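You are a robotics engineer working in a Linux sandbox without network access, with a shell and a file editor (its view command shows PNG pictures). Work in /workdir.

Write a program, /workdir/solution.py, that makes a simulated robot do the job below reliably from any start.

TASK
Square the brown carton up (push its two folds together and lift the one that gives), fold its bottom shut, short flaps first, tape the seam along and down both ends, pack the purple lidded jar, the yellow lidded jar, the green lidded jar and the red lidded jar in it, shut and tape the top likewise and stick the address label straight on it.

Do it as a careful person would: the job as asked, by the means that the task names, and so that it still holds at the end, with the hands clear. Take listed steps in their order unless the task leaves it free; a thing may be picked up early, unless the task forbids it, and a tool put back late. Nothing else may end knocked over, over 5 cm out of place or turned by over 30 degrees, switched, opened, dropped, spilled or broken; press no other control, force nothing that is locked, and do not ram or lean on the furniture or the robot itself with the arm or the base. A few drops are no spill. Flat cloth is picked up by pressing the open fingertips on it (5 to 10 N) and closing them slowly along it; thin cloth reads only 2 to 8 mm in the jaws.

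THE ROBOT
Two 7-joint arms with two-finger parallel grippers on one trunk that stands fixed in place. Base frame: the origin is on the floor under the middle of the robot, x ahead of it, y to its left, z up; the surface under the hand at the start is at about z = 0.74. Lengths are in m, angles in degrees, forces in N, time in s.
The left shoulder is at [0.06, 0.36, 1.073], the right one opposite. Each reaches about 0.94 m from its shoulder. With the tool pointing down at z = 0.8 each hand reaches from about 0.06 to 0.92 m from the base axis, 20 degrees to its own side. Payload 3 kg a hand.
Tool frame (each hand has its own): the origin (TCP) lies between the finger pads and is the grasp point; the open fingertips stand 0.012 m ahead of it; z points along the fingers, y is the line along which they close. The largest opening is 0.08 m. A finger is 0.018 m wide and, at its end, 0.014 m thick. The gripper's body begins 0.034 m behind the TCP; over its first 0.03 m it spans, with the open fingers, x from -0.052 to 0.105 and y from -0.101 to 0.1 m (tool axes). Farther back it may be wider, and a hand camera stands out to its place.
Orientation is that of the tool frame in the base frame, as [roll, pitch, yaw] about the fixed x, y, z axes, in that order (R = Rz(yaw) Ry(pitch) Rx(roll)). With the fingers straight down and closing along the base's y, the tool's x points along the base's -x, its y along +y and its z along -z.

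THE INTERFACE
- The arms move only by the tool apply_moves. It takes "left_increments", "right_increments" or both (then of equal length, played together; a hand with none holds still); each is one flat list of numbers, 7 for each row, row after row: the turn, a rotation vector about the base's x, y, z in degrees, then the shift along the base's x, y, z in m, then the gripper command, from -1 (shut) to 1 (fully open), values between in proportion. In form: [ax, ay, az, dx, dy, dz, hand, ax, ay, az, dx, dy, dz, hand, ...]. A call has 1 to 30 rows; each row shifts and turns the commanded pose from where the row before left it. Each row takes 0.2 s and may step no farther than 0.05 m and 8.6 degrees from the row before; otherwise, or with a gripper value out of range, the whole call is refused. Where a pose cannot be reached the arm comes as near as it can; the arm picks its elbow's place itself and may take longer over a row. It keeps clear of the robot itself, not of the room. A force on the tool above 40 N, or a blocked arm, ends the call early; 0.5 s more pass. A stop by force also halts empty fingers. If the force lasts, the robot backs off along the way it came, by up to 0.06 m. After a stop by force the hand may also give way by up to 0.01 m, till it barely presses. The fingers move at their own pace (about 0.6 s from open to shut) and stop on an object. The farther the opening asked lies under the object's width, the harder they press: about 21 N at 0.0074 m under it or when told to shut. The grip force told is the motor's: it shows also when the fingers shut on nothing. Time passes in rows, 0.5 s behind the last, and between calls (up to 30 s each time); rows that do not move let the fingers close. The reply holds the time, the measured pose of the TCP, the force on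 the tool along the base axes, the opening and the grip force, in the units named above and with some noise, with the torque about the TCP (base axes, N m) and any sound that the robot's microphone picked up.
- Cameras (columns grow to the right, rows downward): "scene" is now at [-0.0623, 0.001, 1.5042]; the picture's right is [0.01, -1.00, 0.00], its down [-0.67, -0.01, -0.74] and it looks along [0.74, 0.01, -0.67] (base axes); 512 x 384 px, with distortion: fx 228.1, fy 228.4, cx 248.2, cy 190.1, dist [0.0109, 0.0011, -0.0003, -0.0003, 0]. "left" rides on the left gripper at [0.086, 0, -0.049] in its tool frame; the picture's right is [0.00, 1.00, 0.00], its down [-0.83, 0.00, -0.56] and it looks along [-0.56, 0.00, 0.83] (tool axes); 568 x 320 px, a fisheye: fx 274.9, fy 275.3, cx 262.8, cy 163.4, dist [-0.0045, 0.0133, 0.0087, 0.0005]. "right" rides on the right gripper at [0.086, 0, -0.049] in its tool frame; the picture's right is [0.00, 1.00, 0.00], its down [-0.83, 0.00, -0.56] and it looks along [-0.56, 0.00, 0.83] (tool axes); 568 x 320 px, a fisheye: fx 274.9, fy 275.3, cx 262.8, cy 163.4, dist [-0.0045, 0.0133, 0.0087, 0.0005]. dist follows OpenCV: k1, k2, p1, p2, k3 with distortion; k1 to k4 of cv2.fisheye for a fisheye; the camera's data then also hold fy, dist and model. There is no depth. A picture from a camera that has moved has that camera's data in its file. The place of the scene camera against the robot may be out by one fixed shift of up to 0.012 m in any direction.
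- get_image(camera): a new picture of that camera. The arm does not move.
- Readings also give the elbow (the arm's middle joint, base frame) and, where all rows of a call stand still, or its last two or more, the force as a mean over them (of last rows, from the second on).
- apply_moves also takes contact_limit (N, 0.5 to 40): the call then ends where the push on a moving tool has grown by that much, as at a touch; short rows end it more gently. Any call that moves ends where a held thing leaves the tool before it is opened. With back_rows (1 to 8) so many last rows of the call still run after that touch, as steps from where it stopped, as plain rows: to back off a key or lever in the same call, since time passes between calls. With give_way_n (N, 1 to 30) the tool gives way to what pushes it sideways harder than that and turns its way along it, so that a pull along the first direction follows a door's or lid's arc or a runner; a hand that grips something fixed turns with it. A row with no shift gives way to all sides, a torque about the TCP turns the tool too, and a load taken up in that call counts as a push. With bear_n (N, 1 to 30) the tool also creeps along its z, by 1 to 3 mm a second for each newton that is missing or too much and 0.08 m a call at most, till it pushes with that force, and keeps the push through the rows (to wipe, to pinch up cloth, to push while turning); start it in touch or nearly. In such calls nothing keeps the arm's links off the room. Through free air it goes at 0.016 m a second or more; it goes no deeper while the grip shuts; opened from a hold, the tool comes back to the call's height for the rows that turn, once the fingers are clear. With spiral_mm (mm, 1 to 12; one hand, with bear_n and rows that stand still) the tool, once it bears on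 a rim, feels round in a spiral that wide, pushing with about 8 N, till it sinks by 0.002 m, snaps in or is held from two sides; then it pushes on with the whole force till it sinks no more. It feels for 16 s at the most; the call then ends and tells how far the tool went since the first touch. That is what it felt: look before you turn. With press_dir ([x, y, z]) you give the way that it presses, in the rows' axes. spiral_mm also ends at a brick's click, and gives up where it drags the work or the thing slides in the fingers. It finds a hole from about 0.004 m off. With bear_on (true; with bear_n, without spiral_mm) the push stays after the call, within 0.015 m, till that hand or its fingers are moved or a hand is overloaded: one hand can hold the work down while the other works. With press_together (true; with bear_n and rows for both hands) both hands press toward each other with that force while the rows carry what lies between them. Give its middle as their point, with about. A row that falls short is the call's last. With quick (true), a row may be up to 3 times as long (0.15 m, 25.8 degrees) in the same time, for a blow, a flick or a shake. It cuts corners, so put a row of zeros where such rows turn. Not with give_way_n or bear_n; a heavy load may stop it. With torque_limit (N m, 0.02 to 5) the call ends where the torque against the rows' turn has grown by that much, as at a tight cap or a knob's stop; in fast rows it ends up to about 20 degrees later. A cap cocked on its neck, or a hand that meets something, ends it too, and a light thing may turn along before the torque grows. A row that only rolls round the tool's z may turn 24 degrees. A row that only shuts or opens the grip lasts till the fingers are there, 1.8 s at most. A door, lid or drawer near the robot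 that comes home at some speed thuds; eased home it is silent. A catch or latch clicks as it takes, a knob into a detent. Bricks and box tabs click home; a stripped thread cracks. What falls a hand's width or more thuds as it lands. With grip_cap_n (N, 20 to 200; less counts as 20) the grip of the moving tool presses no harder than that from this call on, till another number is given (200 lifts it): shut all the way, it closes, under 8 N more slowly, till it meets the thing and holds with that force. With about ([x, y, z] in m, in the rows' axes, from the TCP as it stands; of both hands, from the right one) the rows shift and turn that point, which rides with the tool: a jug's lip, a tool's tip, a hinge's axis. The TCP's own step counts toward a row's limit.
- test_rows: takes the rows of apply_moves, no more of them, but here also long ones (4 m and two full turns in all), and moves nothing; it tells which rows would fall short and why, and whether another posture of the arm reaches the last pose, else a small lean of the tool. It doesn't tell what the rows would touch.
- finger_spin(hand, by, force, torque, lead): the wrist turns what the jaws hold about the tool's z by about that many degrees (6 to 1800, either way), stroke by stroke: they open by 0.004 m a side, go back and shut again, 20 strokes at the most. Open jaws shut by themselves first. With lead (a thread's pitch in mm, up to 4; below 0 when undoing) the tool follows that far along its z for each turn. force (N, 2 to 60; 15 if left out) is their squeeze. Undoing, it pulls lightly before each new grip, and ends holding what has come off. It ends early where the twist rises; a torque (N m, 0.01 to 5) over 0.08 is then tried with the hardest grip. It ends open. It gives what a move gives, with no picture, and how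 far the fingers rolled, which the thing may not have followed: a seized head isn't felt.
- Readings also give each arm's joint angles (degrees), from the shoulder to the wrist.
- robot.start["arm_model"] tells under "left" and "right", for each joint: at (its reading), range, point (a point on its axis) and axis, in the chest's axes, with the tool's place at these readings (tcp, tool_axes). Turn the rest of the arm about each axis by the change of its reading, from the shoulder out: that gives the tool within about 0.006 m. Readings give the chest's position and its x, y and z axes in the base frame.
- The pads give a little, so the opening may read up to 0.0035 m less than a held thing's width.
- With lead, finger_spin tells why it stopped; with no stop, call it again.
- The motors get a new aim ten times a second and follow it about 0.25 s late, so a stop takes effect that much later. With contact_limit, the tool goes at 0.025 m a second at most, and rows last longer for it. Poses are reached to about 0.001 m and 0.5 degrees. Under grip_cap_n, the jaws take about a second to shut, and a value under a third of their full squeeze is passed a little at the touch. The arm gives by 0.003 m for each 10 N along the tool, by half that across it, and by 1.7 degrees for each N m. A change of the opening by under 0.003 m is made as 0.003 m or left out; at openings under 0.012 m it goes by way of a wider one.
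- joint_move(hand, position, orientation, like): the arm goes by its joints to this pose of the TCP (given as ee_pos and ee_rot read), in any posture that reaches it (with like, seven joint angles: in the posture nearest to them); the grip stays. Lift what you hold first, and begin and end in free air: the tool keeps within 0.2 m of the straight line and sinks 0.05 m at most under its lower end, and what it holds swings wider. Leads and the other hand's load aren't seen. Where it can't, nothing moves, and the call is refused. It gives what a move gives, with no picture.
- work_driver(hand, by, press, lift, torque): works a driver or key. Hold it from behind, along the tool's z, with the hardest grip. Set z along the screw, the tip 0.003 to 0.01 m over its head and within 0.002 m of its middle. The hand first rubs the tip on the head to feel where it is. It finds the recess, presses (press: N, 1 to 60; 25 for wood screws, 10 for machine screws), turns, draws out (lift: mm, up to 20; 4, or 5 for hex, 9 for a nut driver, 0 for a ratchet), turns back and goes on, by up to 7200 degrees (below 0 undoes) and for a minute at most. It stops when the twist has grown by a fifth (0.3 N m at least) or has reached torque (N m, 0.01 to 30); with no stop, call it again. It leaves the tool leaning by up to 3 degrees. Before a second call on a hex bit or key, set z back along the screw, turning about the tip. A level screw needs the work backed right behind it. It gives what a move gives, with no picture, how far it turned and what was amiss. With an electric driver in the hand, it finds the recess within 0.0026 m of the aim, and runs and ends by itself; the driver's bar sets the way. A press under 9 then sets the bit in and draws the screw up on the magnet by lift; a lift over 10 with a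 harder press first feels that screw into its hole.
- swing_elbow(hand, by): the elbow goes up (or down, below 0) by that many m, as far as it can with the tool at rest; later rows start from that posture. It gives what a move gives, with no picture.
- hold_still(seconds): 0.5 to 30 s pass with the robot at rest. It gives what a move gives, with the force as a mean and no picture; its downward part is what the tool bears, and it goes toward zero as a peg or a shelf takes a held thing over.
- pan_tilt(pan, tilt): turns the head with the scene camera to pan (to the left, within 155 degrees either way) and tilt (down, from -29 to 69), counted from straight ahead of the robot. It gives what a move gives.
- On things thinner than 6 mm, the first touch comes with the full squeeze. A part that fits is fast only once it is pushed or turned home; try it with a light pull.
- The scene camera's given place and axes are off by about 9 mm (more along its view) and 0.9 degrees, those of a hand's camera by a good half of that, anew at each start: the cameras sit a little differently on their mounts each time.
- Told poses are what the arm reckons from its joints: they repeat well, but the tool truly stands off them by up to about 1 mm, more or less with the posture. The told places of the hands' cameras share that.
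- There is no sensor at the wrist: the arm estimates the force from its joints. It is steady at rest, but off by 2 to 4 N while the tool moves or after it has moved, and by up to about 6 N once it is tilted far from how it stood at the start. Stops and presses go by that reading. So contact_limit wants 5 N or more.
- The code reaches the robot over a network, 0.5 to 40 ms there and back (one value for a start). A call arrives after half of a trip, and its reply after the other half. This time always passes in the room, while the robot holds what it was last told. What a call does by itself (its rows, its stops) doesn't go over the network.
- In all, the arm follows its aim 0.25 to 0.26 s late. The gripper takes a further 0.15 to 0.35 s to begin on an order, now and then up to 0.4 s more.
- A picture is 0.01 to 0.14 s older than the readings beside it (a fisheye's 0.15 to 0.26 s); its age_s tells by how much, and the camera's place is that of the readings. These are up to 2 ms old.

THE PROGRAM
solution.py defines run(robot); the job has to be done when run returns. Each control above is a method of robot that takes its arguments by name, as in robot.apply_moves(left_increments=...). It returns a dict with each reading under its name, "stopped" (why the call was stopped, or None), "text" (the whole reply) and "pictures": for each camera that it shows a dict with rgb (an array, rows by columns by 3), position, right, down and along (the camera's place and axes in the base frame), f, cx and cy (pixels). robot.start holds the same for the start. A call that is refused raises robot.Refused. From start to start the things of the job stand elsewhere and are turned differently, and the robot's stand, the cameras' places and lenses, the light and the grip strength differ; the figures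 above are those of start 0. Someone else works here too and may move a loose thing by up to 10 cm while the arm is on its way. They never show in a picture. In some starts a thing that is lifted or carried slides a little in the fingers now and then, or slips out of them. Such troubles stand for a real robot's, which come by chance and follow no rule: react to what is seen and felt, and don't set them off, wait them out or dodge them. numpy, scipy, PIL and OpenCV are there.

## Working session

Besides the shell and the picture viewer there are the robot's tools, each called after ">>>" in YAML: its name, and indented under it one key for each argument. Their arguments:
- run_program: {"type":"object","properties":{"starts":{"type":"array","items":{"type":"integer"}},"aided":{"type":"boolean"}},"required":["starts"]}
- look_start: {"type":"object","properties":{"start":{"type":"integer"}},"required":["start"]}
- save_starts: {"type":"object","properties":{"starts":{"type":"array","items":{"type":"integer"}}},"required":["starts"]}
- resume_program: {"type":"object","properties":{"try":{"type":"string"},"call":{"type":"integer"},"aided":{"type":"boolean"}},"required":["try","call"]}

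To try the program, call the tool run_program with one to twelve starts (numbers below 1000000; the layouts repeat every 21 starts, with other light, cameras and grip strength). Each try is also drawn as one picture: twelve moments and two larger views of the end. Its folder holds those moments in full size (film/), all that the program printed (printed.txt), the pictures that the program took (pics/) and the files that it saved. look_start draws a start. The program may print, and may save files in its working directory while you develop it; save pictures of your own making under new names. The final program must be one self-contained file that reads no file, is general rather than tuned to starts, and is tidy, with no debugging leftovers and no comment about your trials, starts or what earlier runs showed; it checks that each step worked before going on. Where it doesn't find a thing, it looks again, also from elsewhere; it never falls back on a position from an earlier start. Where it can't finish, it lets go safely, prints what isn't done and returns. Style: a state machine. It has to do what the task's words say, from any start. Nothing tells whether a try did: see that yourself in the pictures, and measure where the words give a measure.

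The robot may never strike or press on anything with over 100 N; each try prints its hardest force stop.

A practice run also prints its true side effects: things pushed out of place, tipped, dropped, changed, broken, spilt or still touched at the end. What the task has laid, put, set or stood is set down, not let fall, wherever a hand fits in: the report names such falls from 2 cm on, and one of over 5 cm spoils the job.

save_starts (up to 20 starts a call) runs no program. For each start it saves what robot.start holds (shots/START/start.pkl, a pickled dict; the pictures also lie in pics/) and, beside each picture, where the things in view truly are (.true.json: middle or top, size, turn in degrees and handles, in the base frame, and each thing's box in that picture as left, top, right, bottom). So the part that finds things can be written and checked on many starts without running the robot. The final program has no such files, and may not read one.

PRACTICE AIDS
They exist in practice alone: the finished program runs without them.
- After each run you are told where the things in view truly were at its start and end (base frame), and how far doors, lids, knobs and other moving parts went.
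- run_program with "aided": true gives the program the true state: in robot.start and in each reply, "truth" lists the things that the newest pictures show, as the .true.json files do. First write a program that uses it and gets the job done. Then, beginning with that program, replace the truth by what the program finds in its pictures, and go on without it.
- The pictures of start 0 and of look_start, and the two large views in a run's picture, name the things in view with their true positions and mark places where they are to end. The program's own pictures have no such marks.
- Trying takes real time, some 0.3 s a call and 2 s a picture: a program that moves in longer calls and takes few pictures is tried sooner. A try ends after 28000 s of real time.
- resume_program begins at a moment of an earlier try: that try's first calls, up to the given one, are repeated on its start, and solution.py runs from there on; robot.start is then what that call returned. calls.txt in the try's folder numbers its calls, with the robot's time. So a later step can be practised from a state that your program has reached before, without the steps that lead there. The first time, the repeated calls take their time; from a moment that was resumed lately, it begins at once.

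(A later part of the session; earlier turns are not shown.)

View /workdir/tmp/a.png

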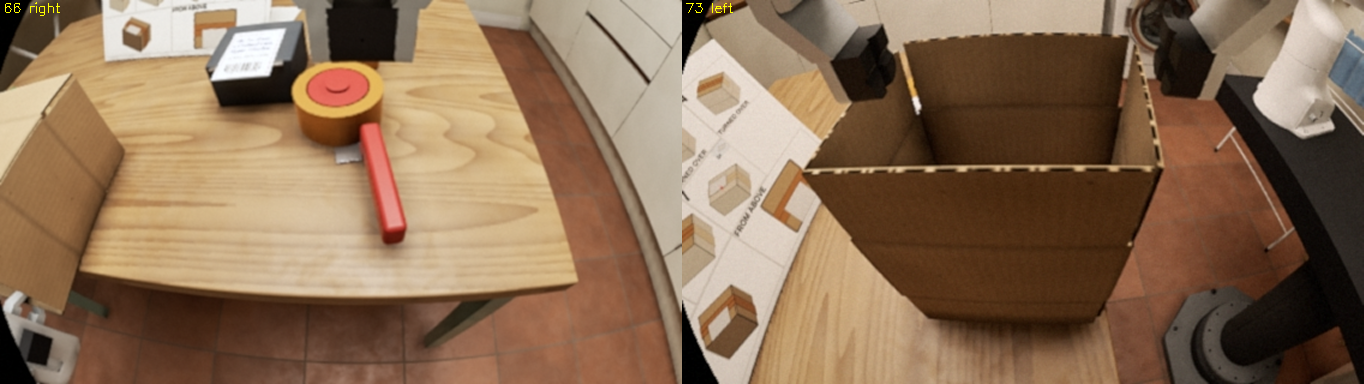

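```bash
cd /workdir; cat tools/aik.py | head -70; sed -n 1,40p tmp/k5.py; grep -h "fetch_label:\|lay_label:" runs/060_start*/log.txt | grep -o "|R.* g0\.[0-9]\|NEAR.*" | grep -o "g0.[0-9]\|NEAR.*" | sort | uniq -c | sort -rn | head -20; for s in 6 7 8 9 10 11 12 13; do grep CARTON runs/060_start$s/log.txt | awk '{print $2 $4}' | sed -n '1p;4p;7p;9p;14p;16p' | tr '\n' ' '; echo; done
```

```text
"""analytic IK (q7 as parameter) and path feasibility"""
import sys; sys.path.insert(0,'/workdir/tools')
import numpy as np
from lib0 import V,rot,frame,unit,cosd,sind,X,Y,Z,DOWN
LO=np.array([-164,-99,-164,6,-164,-33,-209.]);HI=np.array([164,99,164,174,164,179,119.])
def Rz(a):
    c,s=np.cos(a),np.sin(a); o=np.zeros_like(a); return np.stack([np.stack([c,-s,o],-1),np.stack([s,c,o],-1),np.stack([o,o,o+1],-1)],-2)
def Ry(a):
    c,s=np.cos(a),np.sin(a); o=np.zeros_like(a); return np.stack([np.stack([c,o,s],-1),np.stack([o,o+1,o],-1),np.stack([-s,o,c],-1)],-2)
T=lambda R:np.swapaxes(R,-1,-2)
mv=lambda R,v:np.einsum('...ij,...j->...i',R,v)
def aik(h,p,R,dq=1.0):
    sg=1 if h=='right' else -1
    S=V(0.06,-0.36*sg,1.073)
    q7=np.radians(np.arange(-209,119.01,dq))
    R6=R@Rz(-sg*q7)
    W=p-R[:,2]*0.2071+0.088*R6[:,:,0]
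    d=S-W; L=np.linalg.norm(d,axis=1)
    a,b=np.hypot(.316,.0825),np.hypot(.384,.0825); al,be=np.arctan2(.0825,.316),np.arctan2(.0825,.384)
    c=(L*L-a*a-b*b)/(2*a*b); ok=np.abs(c)<=1
    out=[]
    for s4 in (1,):
        q4=s4*np.arccos(np.clip(c,-1,1))+al+be
        # shoulder as seen from the wrist in link 4's frame
        e=V(.0825,0,-.384)+mv(Ry(-q4),V(-.0825,0,-.316))
        d6=mv(T(R6),d)
        r=np.hypot(d6[:,0],d6[:,2]); k=e[:,2]/r; ok2=ok&(np.abs(k)<=1)
        for s6 in (1,-1):
            q6=np.arctan2(-d6[:,0],d6[:,2])+s6*np.arccos(np.clip(k,-1,1))
            q6=(q6+np.radians(107))%(2*np.pi)-np.radians(107)
            d5=mv(Ry(q6),d6)
            z5=np.arctan2(e[:,1],e[:,0])-np.arctan2(d5[:,1],d5[:,0]); z5=(z5+np.pi)%(2*np.pi)-np.pi
            R3=R6@Ry(-q6)@Rz(-z5)@Ry(-q4)
            for s2 in (1,-1):
                q2=s2*np.arccos(np.clip(R3[:,2,2],-1,1))
                z1=np.arctan2(s2*R3[:,1,2],s2*R3[:,0,2]); z3=np.arctan2(s2*R3[:,2,1],-s2*R3[:,2,0])
                q=np.degrees(np.stack([sg*z1,q2,sg*z3,q4,sg*z5,q6,q7],1))
                el=S+mv(R3,V(.0825,0,.316))
                out.append(np.hstack([q,el])[ok2])
    q=np.vstack(out); m=np.minimum(q[:,:7]-LO,HI-q[:,:7]); m[:,3]=np.minimum(m[:,3],q[:,3]-28)
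    m=m.min(1); k=m>0
    return q[k],m[k]
def path_margin(h,path,jump=22,dq=1.0,trace=False,elbow_min=0.85):
    """best min-margin along a continuous path"""
    prev=None; hist=[]
    for p,R in path:
        q,m=aik(h,p,R,dq); k=(q[:,9]>elbow_min)&(q[:,7]>-0.1); q,m=q[k],m[k]
        if not len(q): return (-1,len(hist)) if trace else -1
        if prev is not None:
            D=np.abs(q[:,None,:7]-prev[0][None,:,:7]).max(2)
            s=np.where(D<jump,prev[1][None]-D*1e-3,-1); j=s.argmax(1); m=np.minimum(m,s.max(1))
            if m.max()<=0: return (-1,len(hist)) if trace else -1
        else: j=None
        prev=(q,m); hist.append((q,j))
    if not trace: return m.max()
    i=m.argmax(); best=m[i]; qs=[]
    for q,j in hist[::-1]:
        qs.append(q[i]); i=j[i] if j is not None else None
    return best,np.array(qs[::-1])
if __name__=='__main__':
    from kin import fk
    np.set_printoptions(precision=2,suppress=True,linewidth=200)
    for h in ('left','right'):
        q0=[20,40,30,100,60,50,30]; p,R,_,_=fk(h,q0); q,m=aik(h,p,R); print(q[np.abs(q[:,:7]-q0).max(1).argmin()],len(q))
import sys; sys.path.insert(0,'tools')
from aik import *
np.set_printoptions(precision=0,suppress=True,linewidth=200)
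HOLD=V(-0.046,-0.017,-0.003);ROL=V(0.141,-0.05,0)
def mk(C,d,way,droop=16,turned=False):
    u=rot(Z,-d)@X; v=np.cross(Z,u)
    def at(uu,z,a):
        g=frame(-v,-(Z*cosd(a)+u*sind(a))); return C+uu*u+z*Z+g@(HOLD-ROL),g@rot(Y,-droop)@DOWN@(rot(Z,180) if turned else np.eye(3))
    P=[]
    for a,b in zip(way,way[1:]):
        a,b=np.array(a),np.array(b); n=int(max(abs(b-a)[:2].max()/0.012,abs(b-a)[2]/3))+1
        P+=[at(*(a+(b-a)*i/n)) for i in range(n)]
    return P+[at(*way[-1])]
far=lambda A:[(0.125,-0.05,A),(0.105,-0.05,A),(0.105,0.01,A),(0.09,0.01,15),(0.02,0.01,5)]
near=lambda A:[(0.02,0.01,5),(-0.05,0.01,-25),(-0.095,0.01,-45),(-0.108,0,A),(-0.108,-0.055,A),(-0.11,-0.055,-33)]
if __name__=='__main__':
  ds=list(range(0,131,10))
  for turned in (False,True):
    print('turned',turned,'        ',' '.join(f'{d:8d}' for d in ds))
    for y in (0.1,0.0,-0.08,-0.16):
      for z in (0.9133,0.8446):
        C=V(0.65,y,z)
        print(f'{y:6.2f} {z:.2f}      ',' '.join('%2.0f/%2.0f/%2.0f'%tuple(max(0,path_margin('right',mk(C,d,w,16,turned),dq=2.0)) for w in (far(54),near(-75),far(54)+near(-75)[1:])) for d in ds),flush=True)
     15 g0.4
     10 g0.3
     10 g0.2
      3 NEAR [hands r.box-box 7]
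      3 NEAR [hands r.box-box 5]
      3 NEAR [hands r.body-box 16]
      3 NEAR [hands r.body-box 14]
      2 NEAR [hands r.box-box 8]
      2 NEAR [hands r.box-box 6]
      2 NEAR [hands r.box-box 4]
      2 NEAR [hands r.body-box 13]
      2 NEAR [hands r.body-box 12]
      2 NEAR [hands r.body-box 10]
      2 NEAR [hands l.box-body 12]
      2 NEAR [hands l.box-body 10]
      1 NEAR [hands r.box-box 9]
      1 NEAR [hands r.box-box 3]
      1 NEAR [hands r.body-box 15]
      1 NEAR [hands r.body-box 11]
      1 NEAR [hands l.box-body 8]
[644,-77]-5.9 [643,-94]-5.2 [642,-75]-4.5 [646,-79]-6.6 [639,-78]-8.2 [634,-81]-11.8 
[644,-76]-5.5 [645,-88]-4.7 [641,-76]-3.9 [647,-82]-6.3 [637,-80]-8.1 [637,-80]-8.8 
[643,-75]-5.7 [643,-88]-4.8 [642,-75]-4.3 [647,-80]-6.6 [646,-80]-7.1 [639,-78]-8.2 
[644,-77]-5.7 [639,-96]-4.7 [644,-75]-4.2 [652,-78]-6.8 [649,-79]-7.6 [645,-77]-8.8 
[645,-77]-5.6 [644,-87]-5.5 [644,-75]-3.8 [650,-78]-5.1 [642,-77]-6.3 [642,-78]-6.7 
[642,-77]-5.4 [639,-94]-3.2 [642,-75]-3.4 [646,-80]-6.1 [643,-80]-6.8 [636,-78]-8.2 
[646,-78]-6.0 [648,-89]-4.0 [643,-75]-3.7 [650,-78]-5.8 [640,-76]-7.4 [641,-76]-7.4 
[645,-77]-5.8 [644,-89]-4.8 [644,-75]-4.2 [648,-78]-6.1 [644,-77]-7.4 [644,-78]-7.7 
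```

```bash
cd /workdir; wc -l src/*.py tools/*; cat src/a_base.py
```

```text
Run 057: long replays on start 0 can diverge (random slips). Label pinch at pitch 42 w/ raise 20mm OK (use swing like=(-50,57,58,108,-135,25,10)).
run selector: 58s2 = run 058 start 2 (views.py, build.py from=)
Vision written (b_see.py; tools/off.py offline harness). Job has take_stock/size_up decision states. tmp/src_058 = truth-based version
   267 src/a_base.py
   471 src/b_see.py
   649 src/c_job.py
   262 src/dev.py
    64 tools/aik.py
    18 tools/build.py
    43 tools/kin.py
     4 tools/last.sh
   179 tools/lib0.py
     2 tools/log.sh
     3 tools/logp.py
     3 tools/mk.sh
    15 tools/mont.py
    50 tools/off.py
    13 tools/starts.py
     3 tools/sum.sh
    14 tools/tapestat.py
     2 tools/tlog.sh
    16 tools/views.py
  2078 total
"""Erects a flat carton, tapes its bottom, packs four jars, tapes its top and labels it."""
import collections
import contextlib
import functools
import itertools
import math

import cv2
import numpy as np
from scipy.optimize import least_squares
from scipy.spatial.transform import Rotation

# ---------------------------------------------------------------- geometry

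X, Y, Z = np.eye(3)
HANDS = ("left", "right")
SIDE = {"left": 1, "right": -1}
OPEN, SHUT = 1.0, -1.0

TABLE = 0.74            # height of the table top
TIP = 0.012             # the fingertips stand this far ahead of the TCP
FINGER_HALF = 0.009     # half the width of a finger
FINGER_THICK = 0.014
WRIST = 0.207           # from the TCP to the wrist
UPRIGHT_REACH = 0.788   # from the shoulder, with the fingers straight down
SHOULDER = {h: np.array([0.06, SIDE[h] * 0.36, 1.073]) for h in HANDS}


def vec(*values):
    return np.array(values, float)


def unit(v):
    return np.asarray(v, float) / np.linalg.norm(v)


def sind(angle):
    return math.sin(math.radians(angle))


def cosd(angle):
    return math.cos(math.radians(angle))


def rot(axis, angle):
    return Rotation.from_rotvec(unit(axis) * math.radians(angle)).as_matrix()


def heading(angle):
    return vec(cosd(angle), sind(angle), 0)


def level(point, z):
    return vec(point[0], point[1], z)


def frame(z, x):
    """Tool orientation with the fingers along z and the camera toward x."""
    z = unit(z)
    x = unit(x - z * np.dot(x, z))
    return np.column_stack([x, np.cross(z, x), z])


def leaning(outward, lean):
    """Fingers down, with the hand leaning to the side that its camera is on."""
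    return frame(-Z * cosd(lean) - outward * sind(lean), outward)


def between(a, b, share):
    return (1 - share) * np.asarray(a, float) + share * np.asarray(b, float)


def of(hand, value):
    """A hand's value out of a pair for left and right, or the one value that both share."""
    return value if np.isscalar(value) else value[HANDS.index(hand)]


def opening(gap):
    """The gripper command for a gap between the fingers."""
    return gap / 0.04 - 1


DOWN = frame(-Z, -X)


class Setback(Exception):
    """A step did not have its effect."""


# ---------------------------------------------------------------- arms


class Arms:
    """Moves the hands through waypoints (position, orientation, grip); None keeps a value."""

    def __init__(self, robot):
        self.robot = robot
        self.reading = dict(robot.start)
        self.aim = {h: self.pose(h) for h in HANDS}
        self.grip = {h: float(np.clip(opening(self.gap(h)), SHUT, OPEN)) for h in HANDS}
        self.sounds = []

    def pose(self, hand):
        turn = Rotation.from_euler("xyz", self.reading[hand + "_ee_rot"], degrees=True)
        return vec(*self.reading[hand + "_ee_pos"]), turn.as_matrix()

    def force(self, hand):
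        return vec(*self.reading[hand + "_wrist_force"])

    def torque(self, hand):
        return vec(*self.reading[hand + "_wrist_torque"])

    def gap(self, hand):
        return self.reading[hand + "_finger_gap"]

    def holds(self, hand, width):
        return self.grip[hand] == SHUT and -0.005 < self.gap(hand) - width < 0.012

    def call(self, control, **arguments):
        try:
            reply = getattr(self.robot, control)(**arguments)
        except self.robot.Refused as refusal:
            raise Setback(str(refusal)) from refusal
        self.reading.update(reply)
        self.sounds += [line for line in reply["text"].splitlines() if line.startswith("heard")]
        return reply

    def heard(self, sound):
        return any(sound in line for line in self.sounds)

    def wait(self, seconds):
        self.call("hold_still", seconds=seconds)

    def go(self, left=None, right=None, step=0.04, turn=7.0, **options):
        """Returns True if the hands got through, False if a contact stopped them."""
        paths = {h: [w] if isinstance(w, tuple) else w for h, w in zip(HANDS, (left, right)) if w}
        rows, ends = self._rows(paths, step, turn)
        count = len(next(iter(rows.values())))
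        for first in range(0, count, 30):
            part = {h + "_increments": np.ravel(rows[h][first:first + 30]).tolist() for h in rows}
            reply = self.call("apply_moves", **part, **options)
            short = [h for h in rows for line in reply["text"].splitlines()
                     if line.startswith(h) and "reach" in line]
            for h in rows:
                self.grip[h] = rows[h][min(first + 30, count) - 1][6]
            if reply["stopped"] or short:
                for h in rows:
                    self.aim[h] = self.pose(h)
                if reply["stopped"] and "contact_limit" in options:
                    return False
                raise Setback(reply["stopped"] or f"the {short[0]} hand fell short of its aim")
        for h in rows:
            self.aim[h] = ends[h][:2]
        return True

    def _rows(self, paths, step, turn):
        rows = {h: [] for h in paths}
        now = {h: (*self.aim[h], self.grip[h]) for h in paths}
        for i in range(max(map(len, paths.values()))):
            legs, count = {}, 1
            for h, path in paths.items():
                given = (path[i] if i < len(path) else ()) + (None,) * 3
                goal = tuple(old if new is None else new for old, new in zip(now[h], given))
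                shift = goal[0] - now[h][0]
                spin = Rotation.from_matrix(goal[1] @ now[h][1].T).as_rotvec(degrees=True)
                count = max(count, math.ceil(np.linalg.norm(shift) / step - 1e-6),
                            math.ceil(np.linalg.norm(spin) / turn - 1e-6))
                legs[h], now[h] = (spin, shift), goal
            for h, (spin, shift) in legs.items():
                rows[h] += [[*(spin / count), *(shift / count), float(now[h][2])]] * count
        return rows, now

    def move(self, hand, path, **options):
        return self.go(**{hand: path}, **options)

    def both(self, path_of, **options):
        return self.go(**{h: path_of(h) for h in HANDS}, **options)

    def shifted(self, hand, by):
        return (self.aim[hand][0] + by,)

    def set_grip(self, hand, grip):
        self.move(hand, [(None, None, grip)] * 4)

    def swing(self, hand, position, orientation, like):
        """Goes by the joints, into the posture nearest to `like`."""
        angles = Rotation.from_matrix(orientation).as_euler("xyz", degrees=True)
        reply = self.call("joint_move", hand=hand, position=position.tolist(),
                          orientation=angles.tolist(), like=list(like))
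        self.aim[hand] = self.pose(hand) if reply["stopped"] else (position, orientation)
        if reply["stopped"]:
            raise Setback(reply["stopped"])


# ---------------------------------------------------------------- the things

CARD = 0.0036           # thickness of the board
HALF_LENGTH = 0.0968    # from the carton's middle to a short flap's hinge
HALF_WIDTH = 0.0718     # from the carton's middle to a long flap's hinge
WALL = 0.101
FLAP = 0.07
FLAPS = ("left", "right", "near", "far")
SPLAYED, FOLDED = -40, 25     # flaps that rest beyond these angles count as bent out or in
LONG_FLAP = {"left": "left", "right": "right"}      # the flaps that each hand works
SHORT_FLAP = {"left": "near", "right": "far"}


class Flat:
    """The carton on its side; the middle of its lowest long wall is at `middle`."""

    def __init__(self, middle, yaw, angle=2.0):
        self.middle, self.yaw, self.angle = level(middle, 0), yaw, angle
        self.turn = rot(Z, yaw)

    def at(self, x, y, z):
        """x runs along the tube from the bottom flaps to the top flaps, y toward the left fold."""
        return self.middle + self.turn @ vec(x, y, z)


class Carton:
    """The standing carton: u runs along its seam, away from the robot, and v to the left of it."""

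    def __init__(self, middle, yaw, upright, skew=0.0, flaps=None, shut=False):
        self.yaw, self.upright, self.skew, self.shut = yaw, upright, skew, shut
        self.lid = level(middle, TABLE + WALL + CARD + (0 if upright else 0.0687))
        self.u, self.v = heading(yaw), heading(yaw + 90)
        self.flaps = flaps or dict.fromkeys(FLAPS, 0.0)

    def at(self, u, v, z):
        """A point measured from the middle of the shut upper face."""
        return self.lid + u * self.u + v * self.v + z * Z

    def contains(self, point):
        return abs((point - self.lid) @ self.u) < HALF_LENGTH and abs((point - self.lid) @ self.v) < HALF_WIDTH

    def hinge(self, flap):
        """The middle of an upper flap's hinge, and the way outward from its wall."""
        outward = {"left": self.v, "right": -self.v, "far": self.u, "near": -self.u}[flap]
        if flap in ("left", "right"):
            return self.lid + HALF_WIDTH * outward - CARD / 2 * Z, outward
        return self.lid + HALF_LENGTH * outward - 1.5 * CARD * Z, outward

    def on_flap(self, flap, angle, radius, face, lean, clear=0.0):
        """Fingertip on the outer (+1) or inner (-1) face of a flap; angles count inward from upright."""
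        hinge, outward = self.hinge(flap)
        along = cosd(angle) * Z - sind(angle) * outward
        normal = cosd(angle) * outward + sind(angle) * Z
        tool = leaning(outward, lean)
        return hinge + radius * along + face * (0.011 + clear) * normal - 0.003 * tool[:, 2], tool

    def at_rim(self, flap, angle, lap, lean):
        """The finger's side against the free edge of a splayed flap, its tip `lap` below that edge."""
        hinge, outward = self.hinge(flap)
        tool = leaning(outward, lean)
        rim = hinge + FLAP * (cosd(angle) * Z - sind(angle) * outward)
        return rim + (FINGER_HALF + 0.0015) * tool[:, 0] + (lap - TIP) * tool[:, 2], tool


GUN_HOLD = vec(-0.048, -0.017, -0.003)      # points of the tape gun, from its middle, as it lies
GUN_ROLL = vec(0.035, 0.011, 0.0)
GUN_ROLLER = vec(0.141, -0.050, 0.0)
ROLLER_RADIUS = 0.0125
HANDLE = 0.022          # the width of the gun's handle
LID_RADIUS, JAR_HEIGHT = 0.025, 0.064
BOARD_TOP, FEEDER_TOP = TABLE + 0.01, TABLE + 0.075
JARS = ("purple", "yellow", "green", "red")
LABEL_LENGTH, LABEL_WIDTH = 0.114, 0.076
```

```bash
cd /workdir; sed -n 1,340p src/c_job.py
```

```text
# ---------------------------------------------------------------- the job

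WORK_YAW = -6.0         # the seam's heading: both ends of it are then in reach of the tape gun
WORK_Y = -0.075
WORK_INSET = 0.095      # from the table's front edge to the standing carton's middle
OVERHEAD = 1.05         # the TCP clears all things at this height
GUN_DROOP = 16.0        # the gun sags in the fingers by this angle when it is lifted

AT_WALL = HALF_LENGTH + CARD / 2 + ROLLER_RADIUS    # where the roller touches an end wall
JAR_PINCH = 0.013       # the fingers take this much of a lid, so that the hand stays above the carton's rim
JAR_PLACES = dict(zip(JARS, ((-0.04, -0.031), (-0.04, 0.031), (0.033, -0.031), (0.033, 0.031))))

LABEL_PINCH = 0.014
LABEL_PLACE = (-0.008, -0.018)

SURVEY = ((0.52, 0.3, 1.03, 0), (0.62, 0.24, 0.93, 70), (0.56, 0.33, 0.88, 0), (0.62, 0.42, 0.93, -70), (0.6, 0.2, 1.03, -20))

LABEL_POSTURE = (-50, 57, 58, 108, -135, 25, 10)
PINCH_POSTURE = (65, 54, -7, 116, -118, 80, 84)
CLASP_POSTURE = {"left": (10, 52, 12, 86, 61, 62, -130), "right": (-11, 33, 21, 121, 90, 43, -148)}
PLAIN_POSTURE = {"left": (-20, 15, 0, 110, 0, 55, -20), "right": (10, 15, 0, 110, 0, 55, 10)}


class Job:
    """The state machine: each state is a method that does one step and names the next state."""

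    def __init__(self, robot):
        self.arms = Arms(robot)
        self.eyes = Eyes(self.arms)
        self.state, self.visits = "survey", collections.Counter()
        self.edge = self.flat = self.carton = None
        self.gun_home = self.in_hand = self.jar_foot = None
        self.gun_astray = self.taped = self.labelled = False
        self.packed = []

    def work(self):
        while self.state != "done":
            try:
                self.state = self.step()
            except Setback as trouble:
                print(f"Setback in {self.state}: {trouble}")
                self.state = "done" if self.state == "give_up" else "recover"

    def step(self):
        stage = (self.state, self.carton is not None and self.carton.upright, len(self.packed))
        self.visits[stage] += 1
        if self.visits[stage] > (25 if self.state == "take_stock" else 6):
            return "give_up"
        return getattr(self, self.state)()

    def recover(self):
        """Goes on with what a hand still holds, or else clears the hands and looks at how things stand."""
        arms = self.arms
        if self.in_hand == "gun" and arms.holds("right", HANDLE):
            return "return_gun"
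        if self.in_hand in JARS and arms.holds("left", 2 * LID_RADIUS):
            arms.go(left=(level(arms.aim["left"][0], 0.96),), step=0.015)
            return "put_jar"
        self.in_hand = None
        self.withdraw()
        return "take_stock" if self.carton else "size_up" if self.edge else "survey"

    def withdraw(self):
        arms = self.arms
        arms.both(lambda h: [(None, None, min(OPEN, opening(arms.gap(h) + 0.012)))] * 4)
        for hand in HANDS:
            position, tool = arms.aim[hand]
            clear = position - 0.04 * tool[:, 2]
            if position[2] < OVERHEAD - 0.03:
                with contextlib.suppress(Setback):      # a stretched arm rises as far as it can
                    arms.move(hand, [(clear,), (level(clear, OVERHEAD),)], step=0.02)
        for hand in HANDS:
            arms.swing(hand, vec(0.52, SIDE[hand] * 0.3, OVERHEAD), DOWN, PLAIN_POSTURE[hand])

    def give_up(self):
        upright = self.carton is not None and self.carton.upright
        steps = {"squaring the carton up": self.carton is not None,
                 "shutting and taping the bottom": upright or self.taped,
                 **{f"packing the {colour} jar": colour in self.packed for colour in JARS},
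                 "shutting and taping the top": upright and self.taped,
                 "putting the tape gun back": not self.gun_astray,
                 "sticking the label on": self.labelled}
        print("Not done: " + "; ".join(step for step, done in steps.items() if not done))
        self.withdraw()
        return "done"

    # ---- looking

    def survey(self):
        """Shows each hand's camera its side of the table from several sides, to learn how it truly sits."""
        arms, views = self.arms, {h: [] for h in HANDS}
        for x, y, z, turn in SURVEY:
            arms.both(lambda h: (vec(x, SIDE[h] * y - 0.03, z), rot(Z, SIDE[h] * turn) @ DOWN, OPEN))
            for view, hand in zip(self.eyes.shoot(*HANDS), HANDS):
                views[hand].append(view)
        if not all(self.eyes.calibrate(hand, views[hand]) for hand in HANDS):
            raise Setback("the pictures of the table do not agree")
        self.edge = self.eyes.table_edge(views["left"] + views["right"])
        self.flat = Flat(vec(self.edge + 0.17, 0.01, 0), 0.0)
        return "size_up"

    def find(self, name, finder, *viewpoints):
        """Looks from one viewpoint after the other, each the poses of one or both hands, till the thing is seen."""
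        arms = self.arms
        for poses in viewpoints:
            arms.go(**{h: [(level(arms.aim[h][0], max(position[2], arms.aim[h][0][2])),), (position, tool, OPEN)]
                       for h, (position, tool) in poses.items()})
            found = finder(self.eyes.shoot(*poses))
            if found is not None:
                return found
        raise Setback(f"the {name} is not to be seen")

    def size_up(self):
        """Looks at the lying carton and names the step that is due."""
        guess = self.flat
        self.flat = flat = self.find(
            "flat carton", lambda views: self.eyes.flat(views, guess),
            *({h: (guess.at(-0.04, SIDE[h] * 0.13 - 0.06, z), leaning(heading(SIDE[h] * turn), 0)) for h in HANDS}
              for z, turn in ((0.97, 110), (1.08, 130))))
        if np.linalg.norm(flat.middle - self.at_edge().middle) > 0.015 or abs(flat.yaw) > 5:
            return "draw_near"
        return "square_up" if flat.angle < 14 else "crease"

    def hover(self):
        """Raises both hands beside the standing carton, their cameras toward it, and finds it."""
        for _ in range(3):
            guess = self.carton
            self.carton = self.find(
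                "carton", lambda views: self.eyes.carton(views, guess),
                *({h: (guess.at(-0.03, SIDE[h] * aside, z), leaning(SIDE[h] * guess.v, lean)) for h in HANDS}
                  for aside, z, lean in ((0.09, 0.14, 5), (0.14, 0.22, 0))))
            if np.linalg.norm(self.carton.lid - guess.lid) < 0.03:
                break
        return self.carton

    def take_stock(self):
        """Looks at the standing carton and names the step that is due."""
        carton = self.hover()
        long, short = ([carton.flaps[flap] for flap in pair.values()] for pair in (LONG_FLAP, SHORT_FLAP))
        if self.gun_astray:
            return "take_gun"
        if self.taped:
            return "fetch_label" if carton.upright else "turn_over"
        if carton.upright and len(self.packed) < len(JARS):
            if max(long + short) > SPLAYED:
                return "splay_long" if max(long) > SPLAYED else "splay_short"
            self.packed = [colour for colour in JARS if self.eyes.in_carton(self.eyes.latest, colour, carton) is not None]
            if len(self.packed) < len(JARS):
                return "take_jar"
        if min(long) > FOLDED:
            return "check_tape" if min(long) > 85 else "hold_shut"
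        if min(short) > FOLDED:
            return "fold_long"
        if max(long) > SPLAYED:
            return "splay_long"
        return "raise_short" if min(short) < -FOLDED else "fold_short"

    def expect(self, flaps, angle):
        self.carton.flaps.update(dict.fromkeys(flaps.values(), angle))
        return "take_stock"

    # ---- squaring up

    def at_edge(self):
        return Flat(vec(self.edge + 0.06, 0, 0), 0.0)

    def draw_near(self):
        """Slides the flat carton square to the table's edge, till its bottom flaps overhang it."""
        arms, flat, goal, spot = self.arms, self.flat, self.at_edge(), (-0.01, -0.085)
        arms.go(left=(vec(0.6, 0.25, 0.97),), right=[(flat.at(*spot, 0.85), flat.turn @ DOWN, OPEN), (flat.at(*spot, 0.775),)])
        arms.go(right=(flat.at(*spot, 0.758),), step=0.005)
        arms.go(right=(goal.at(*spot, 0.758), DOWN), step=0.015, turn=3)
        self.flat = goal
        return "size_up"

    def square_up(self):
        """Pushes the two folds together and lifts the right one, which gives."""
        arms, flat = self.arms, self.flat

        def left_tip(lean, squeeze):
            tool = flat.turn @ rot(X, -lean) @ DOWN
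            return flat.at(0, 0.1237 - squeeze, TABLE - 0.0002) - tool @ vec(0, FINGER_THICK, TIP), tool

        def right_tip(angle, squeeze):
            height = TABLE + TIP + 0.0005 + 0.14 * (sind(angle) - 0.035)
            return flat.at(0, -0.109 - 0.14 * cosd(angle) + squeeze, height), flat.turn @ DOWN

        arms.go(left=(flat.at(0, 0.125, 0.8), flat.turn @ DOWN, SHUT),
                right=(flat.at(0, -0.265, 0.8), flat.turn @ DOWN, SHUT))
        arms.go(left=(flat.at(0, 0.12, 0.762),), right=(flat.at(0, -0.26, 0.762),), step=0.02)
        arms.go(left=(flat.at(0, 0.12, 0.7515),), right=(flat.at(0, -0.26, 0.7525),), step=0.004)
        squeeze = 0.0
        for _ in range(12):
            arms.go(left=left_tip(0, squeeze), right=right_tip(2, squeeze), step=0.004)
            push = (arms.force("left") - arms.force("right")) @ flat.turn[:, 1] / 2
            if push > 26:
                break
            squeeze += min(0.005, (29 - push) / 4000)
        for angle, lean, share in ((6, 0, 1), (12, 0, 1), (20, 0, 0.8), (30, 12, 0.5), (42, 19, 0.4), (55, 24, 0.35)):
            arms.go(left=left_tip(lean, squeeze * share), right=right_tip(angle, squeeze * share), step=0.005, turn=2)
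        arms.wait(3)
        arms.go(right=[right_tip(angle, 0) for angle in (50, 40, 30, 22)], step=0.01)
        arms.go(left=arms.shifted("left", flat.turn @ vec(0, 0.02, 0.01)),
                right=arms.shifted("right", flat.turn @ vec(0, -0.03, 0)))
        flat.angle = 22.0
        return "size_up"

    def crease(self):
        """Holds the carton by its lowest flap and bends its walls past square, so that they stay square."""
        arms, flat = self.arms, self.flat
        tool = flat.turn @ frame(X, Y)
        pinch = flat.at(-0.1055, -0.015, TABLE + CARD / 2)
        back = -flat.turn[:, 0]
        arms.go(left=(vec(0.45, 0.1, 0.92), DOWN, opening(0.016)), right=(flat.at(-0.05, -0.28, 0.95), DOWN))
        arms.swing("left", pinch + 0.06 * back + 0.03 * Z, tool, PINCH_POSTURE)
        arms.go(left=(pinch + 0.04 * back,))
        arms.go(left=(pinch,), step=0.015)
        arms.set_grip("left", SHUT)

        def on_wall(angle):
            if angle < 90:
                return (flat.at(-0.02, -0.112 - 0.14 * cosd(angle), 0.754 + max(0.0, 0.14 * sind(angle) - 0.025)),)
            return (flat.at(-0.02, -0.110 - 0.11 * cosd(angle), 0.754 + 0.11 * sind(angle) + (angle - 90) / 20000),)

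        arms.go(right=[(flat.at(-0.02, -0.27, 0.85), flat.turn @ DOWN, SHUT), (flat.at(-0.02, -0.26, 0.775),)])
        arms.go(right=[on_wall(angle) for angle in (20, 30, 42, 55, 70, 85, 100, 112, 125, 132)], step=0.015)
        arms.wait(25)
        arms.go(right=[on_wall(angle) for angle in (120, 100, 80, 70)] + [(vec(0.55, -0.44, 1.0), DOWN)], step=0.03)
        flat.angle = 84.0
        self.eyes.flat(self.eyes.shoot("right"), flat)
        return "upend"

    def upend(self):
        """Stands the carton, bottom up, on the work spot."""
        arms, flat = self.arms, self.flat
        pinch, tool = arms.aim["left"]
        ahead, across = flat.turn[:, 0], flat.turn[:, 1]
        arms.go(left=[(pinch + 0.06 * sind(a) * ahead + (0.04 + 0.226 * sind(a)) * Z, rot(across, a) @ tool)
                      for a in range(0, 91, 15)])
        carton = Carton(vec(self.edge + WORK_INSET, WORK_Y, 0), WORK_YAW, upright=False)
        tool = frame(-Z, -carton.u)
        arms.go(left=(carton.at(0.007, -HALF_WIDTH, 0.072), tool))
        arms.go(left=(carton.at(0.007, -HALF_WIDTH, 0.0572),), step=0.005)
        arms.set_grip("left", opening(0.028))
        self.carton = carton
        return "take_stock"

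    # ---- flaps

    def press_flaps(self, flaps, angles, radius, face, lean, grip, step=0.015):
        """Takes both hands' fingertips along with their flaps; a pair gives left's and right's value."""
        self.arms.both(lambda h: [self.carton.on_flap(flaps[h], of(h, a), radius, face, of(h, lean)) + (grip,)
                                  for a in angles], step=step)

    def over_flaps(self, goal_of, grip):
        """Brings both hands over their goals beside the flaps, well apart on the way, and lowers them."""
        carton = self.carton

        def path(hand):
            position, tool = goal_of(hand)
            above = level(position, carton.lid[2] + 0.11)
            away = level(position - carton.lid, 0)
            wide = above + max(0.0, 0.125 - np.linalg.norm(away)) * unit(away)
            return [(wide, tool, grip), (above,)]

        self.arms.both(path)
        self.arms.both(goal_of, step=0.02)

    def bend_out(self, flaps, lean, last_lean, farthest):
        carton = self.carton
        self.over_flaps(lambda h: carton.on_flap(flaps[h], max(0, carton.flaps[flaps[h]]), 0.055, -1, of(h, lean), 0.005), SHUT)
        for angle, share in ((-20, 0.25), (-45, 0.75), (-70, 1), (-90, 1)):
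            self.press_flaps(flaps, (angle + 10, angle), 0.052, -1, between(lean, last_lean, share), SHUT)
        self.press_flaps(flaps, [between((-90, -90), farthest, 0.5), farthest], 0.052, -1, last_lean, SHUT)
        self.arms.wait(8)
        self.press_flaps(flaps, (-90, -70, -45), 0.052, -1, last_lean, SHUT, step=0.02)

    def splay_long(self):
        """Bends the long flaps outward, out of the way of the short ones and of the hand that packs."""
        upright = self.carton.upright
        self.bend_out(LONG_FLAP, (20, 20), (0, 0), (-118, -118) if upright else (-90, -90))
        return self.expect(LONG_FLAP, -70 if upright else -52)

    def splay_short(self):
        self.bend_out(SHORT_FLAP, (26, 8), (22, 0), (-125, -102))
        return self.expect(SHORT_FLAP, -65)

    def beside(self, flap, lean):
        """Where a finger can come down outside a splayed flap without meeting it."""
        position, tool = self.carton.at_rim(flap, -78, 0.036, lean)
        return position + (0.012 + 0.036 * sind(max(lean, 0))) * self.carton.hinge(flap)[1], tool

    def catch(self, flap, lean, last_lean):
        """The path on which a finger comes from outside against a splayed flap's edge and raises it."""
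        return [self.carton.at_rim(flap, angle, lap, between(lean, last_lean, share))
                for angle, lap, share in ((-78, 0.036, 0), (-66, 0.034, 0), (-55, 0.031, 0.15), (-42, 0.027, 0.4),
                                          (-30, 0.023, 0.7), (-15, 0.018, 1))]

    def raise_short(self):
        lean = (20, -14)
        self.over_flaps(lambda h: self.beside(SHORT_FLAP[h], of(h, lean)), SHUT)
        self.arms.both(lambda h: self.catch(SHORT_FLAP[h], of(h, lean), of(h, (24, 4))), step=0.01)
        self.press_flaps(SHORT_FLAP, (0, 20), 0.052, 1, (27, 7), SHUT, step=0.01)
        self.press_flaps(SHORT_FLAP, (35, 50), 0.052, 1, (34, 10), SHUT, step=0.01)
        self.arms.wait(3)
        self.press_flaps(SHORT_FLAP, (30, 10, -10), 0.055, 1, (28, 6), SHUT)
        return self.expect(SHORT_FLAP, 6)

    def fold_short(self):
        """Open fingers, held square, also push the carton square; the hands lean out to keep the wrists apart."""
        grip = opening(0.06)
        self.over_flaps(lambda h: self.carton.on_flap(SHORT_FLAP[h], min(0, self.carton.flaps[SHORT_FLAP[h]]),
                                                      0.057, 1, of(h, (22, 1)), 0.012), grip)
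        for angles, radius, lean in (((10, 20, 33), 0.052, (28, 8)), ((45, 58, 70), 0.05, (37, 13)),
                                     ((82,), 0.048, (39, 15)), ((92, 100), 0.045, (40, 16))):
            self.press_flaps(SHORT_FLAP, angles, radius, 1, lean, grip, step=0.01)
        self.arms.wait(8)
        self.press_flaps(SHORT_FLAP, (75, 50), 0.05, 1, (38, 13), grip, step=0.02)
        return self.expect(SHORT_FLAP, 55)

    def fold_one(self, hand, most_lean):
        arms, carton, flap = self.arms, self.carton, LONG_FLAP[hand]
        start, tool = self.beside(flap, 14)
        arms.move(hand, (level(start, carton.lid[2] + 0.08), tool, SHUT))
        arms.move(hand, (start,), step=0.02)
        arms.move(hand, self.catch(flap, 14, 14), step=0.01)
        for angle, radius, share in ((0, 0.055, 0.4), (24, 0.05, 0.6), (36, 0.05, 0.72), (50, 0.048, 0.86),
                                     (65, 0.046, 1), (80, 0.045, 1), (90, 0.045, 1)):
            arms.move(hand, carton.on_flap(flap, angle, radius, 1, share * most_lean), step=0.008)

    def fold_long(self):
        """One hand holds both short flaps down while the other folds a long one onto them."""
        arms, carton = self.arms, self.carton
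        tool = leaning(-carton.v, 3)
        arms.go(left=(carton.at(0, 0.16, 0.12),), right=(carton.at(0, -0.052, 0.08), tool, OPEN))
        arms.go(right=(carton.at(0, -0.052, 0.001),), step=0.008)
        self.fold_one("left", 38)
        arms.go(right=(carton.at(0, -0.072, 0.07),))
```

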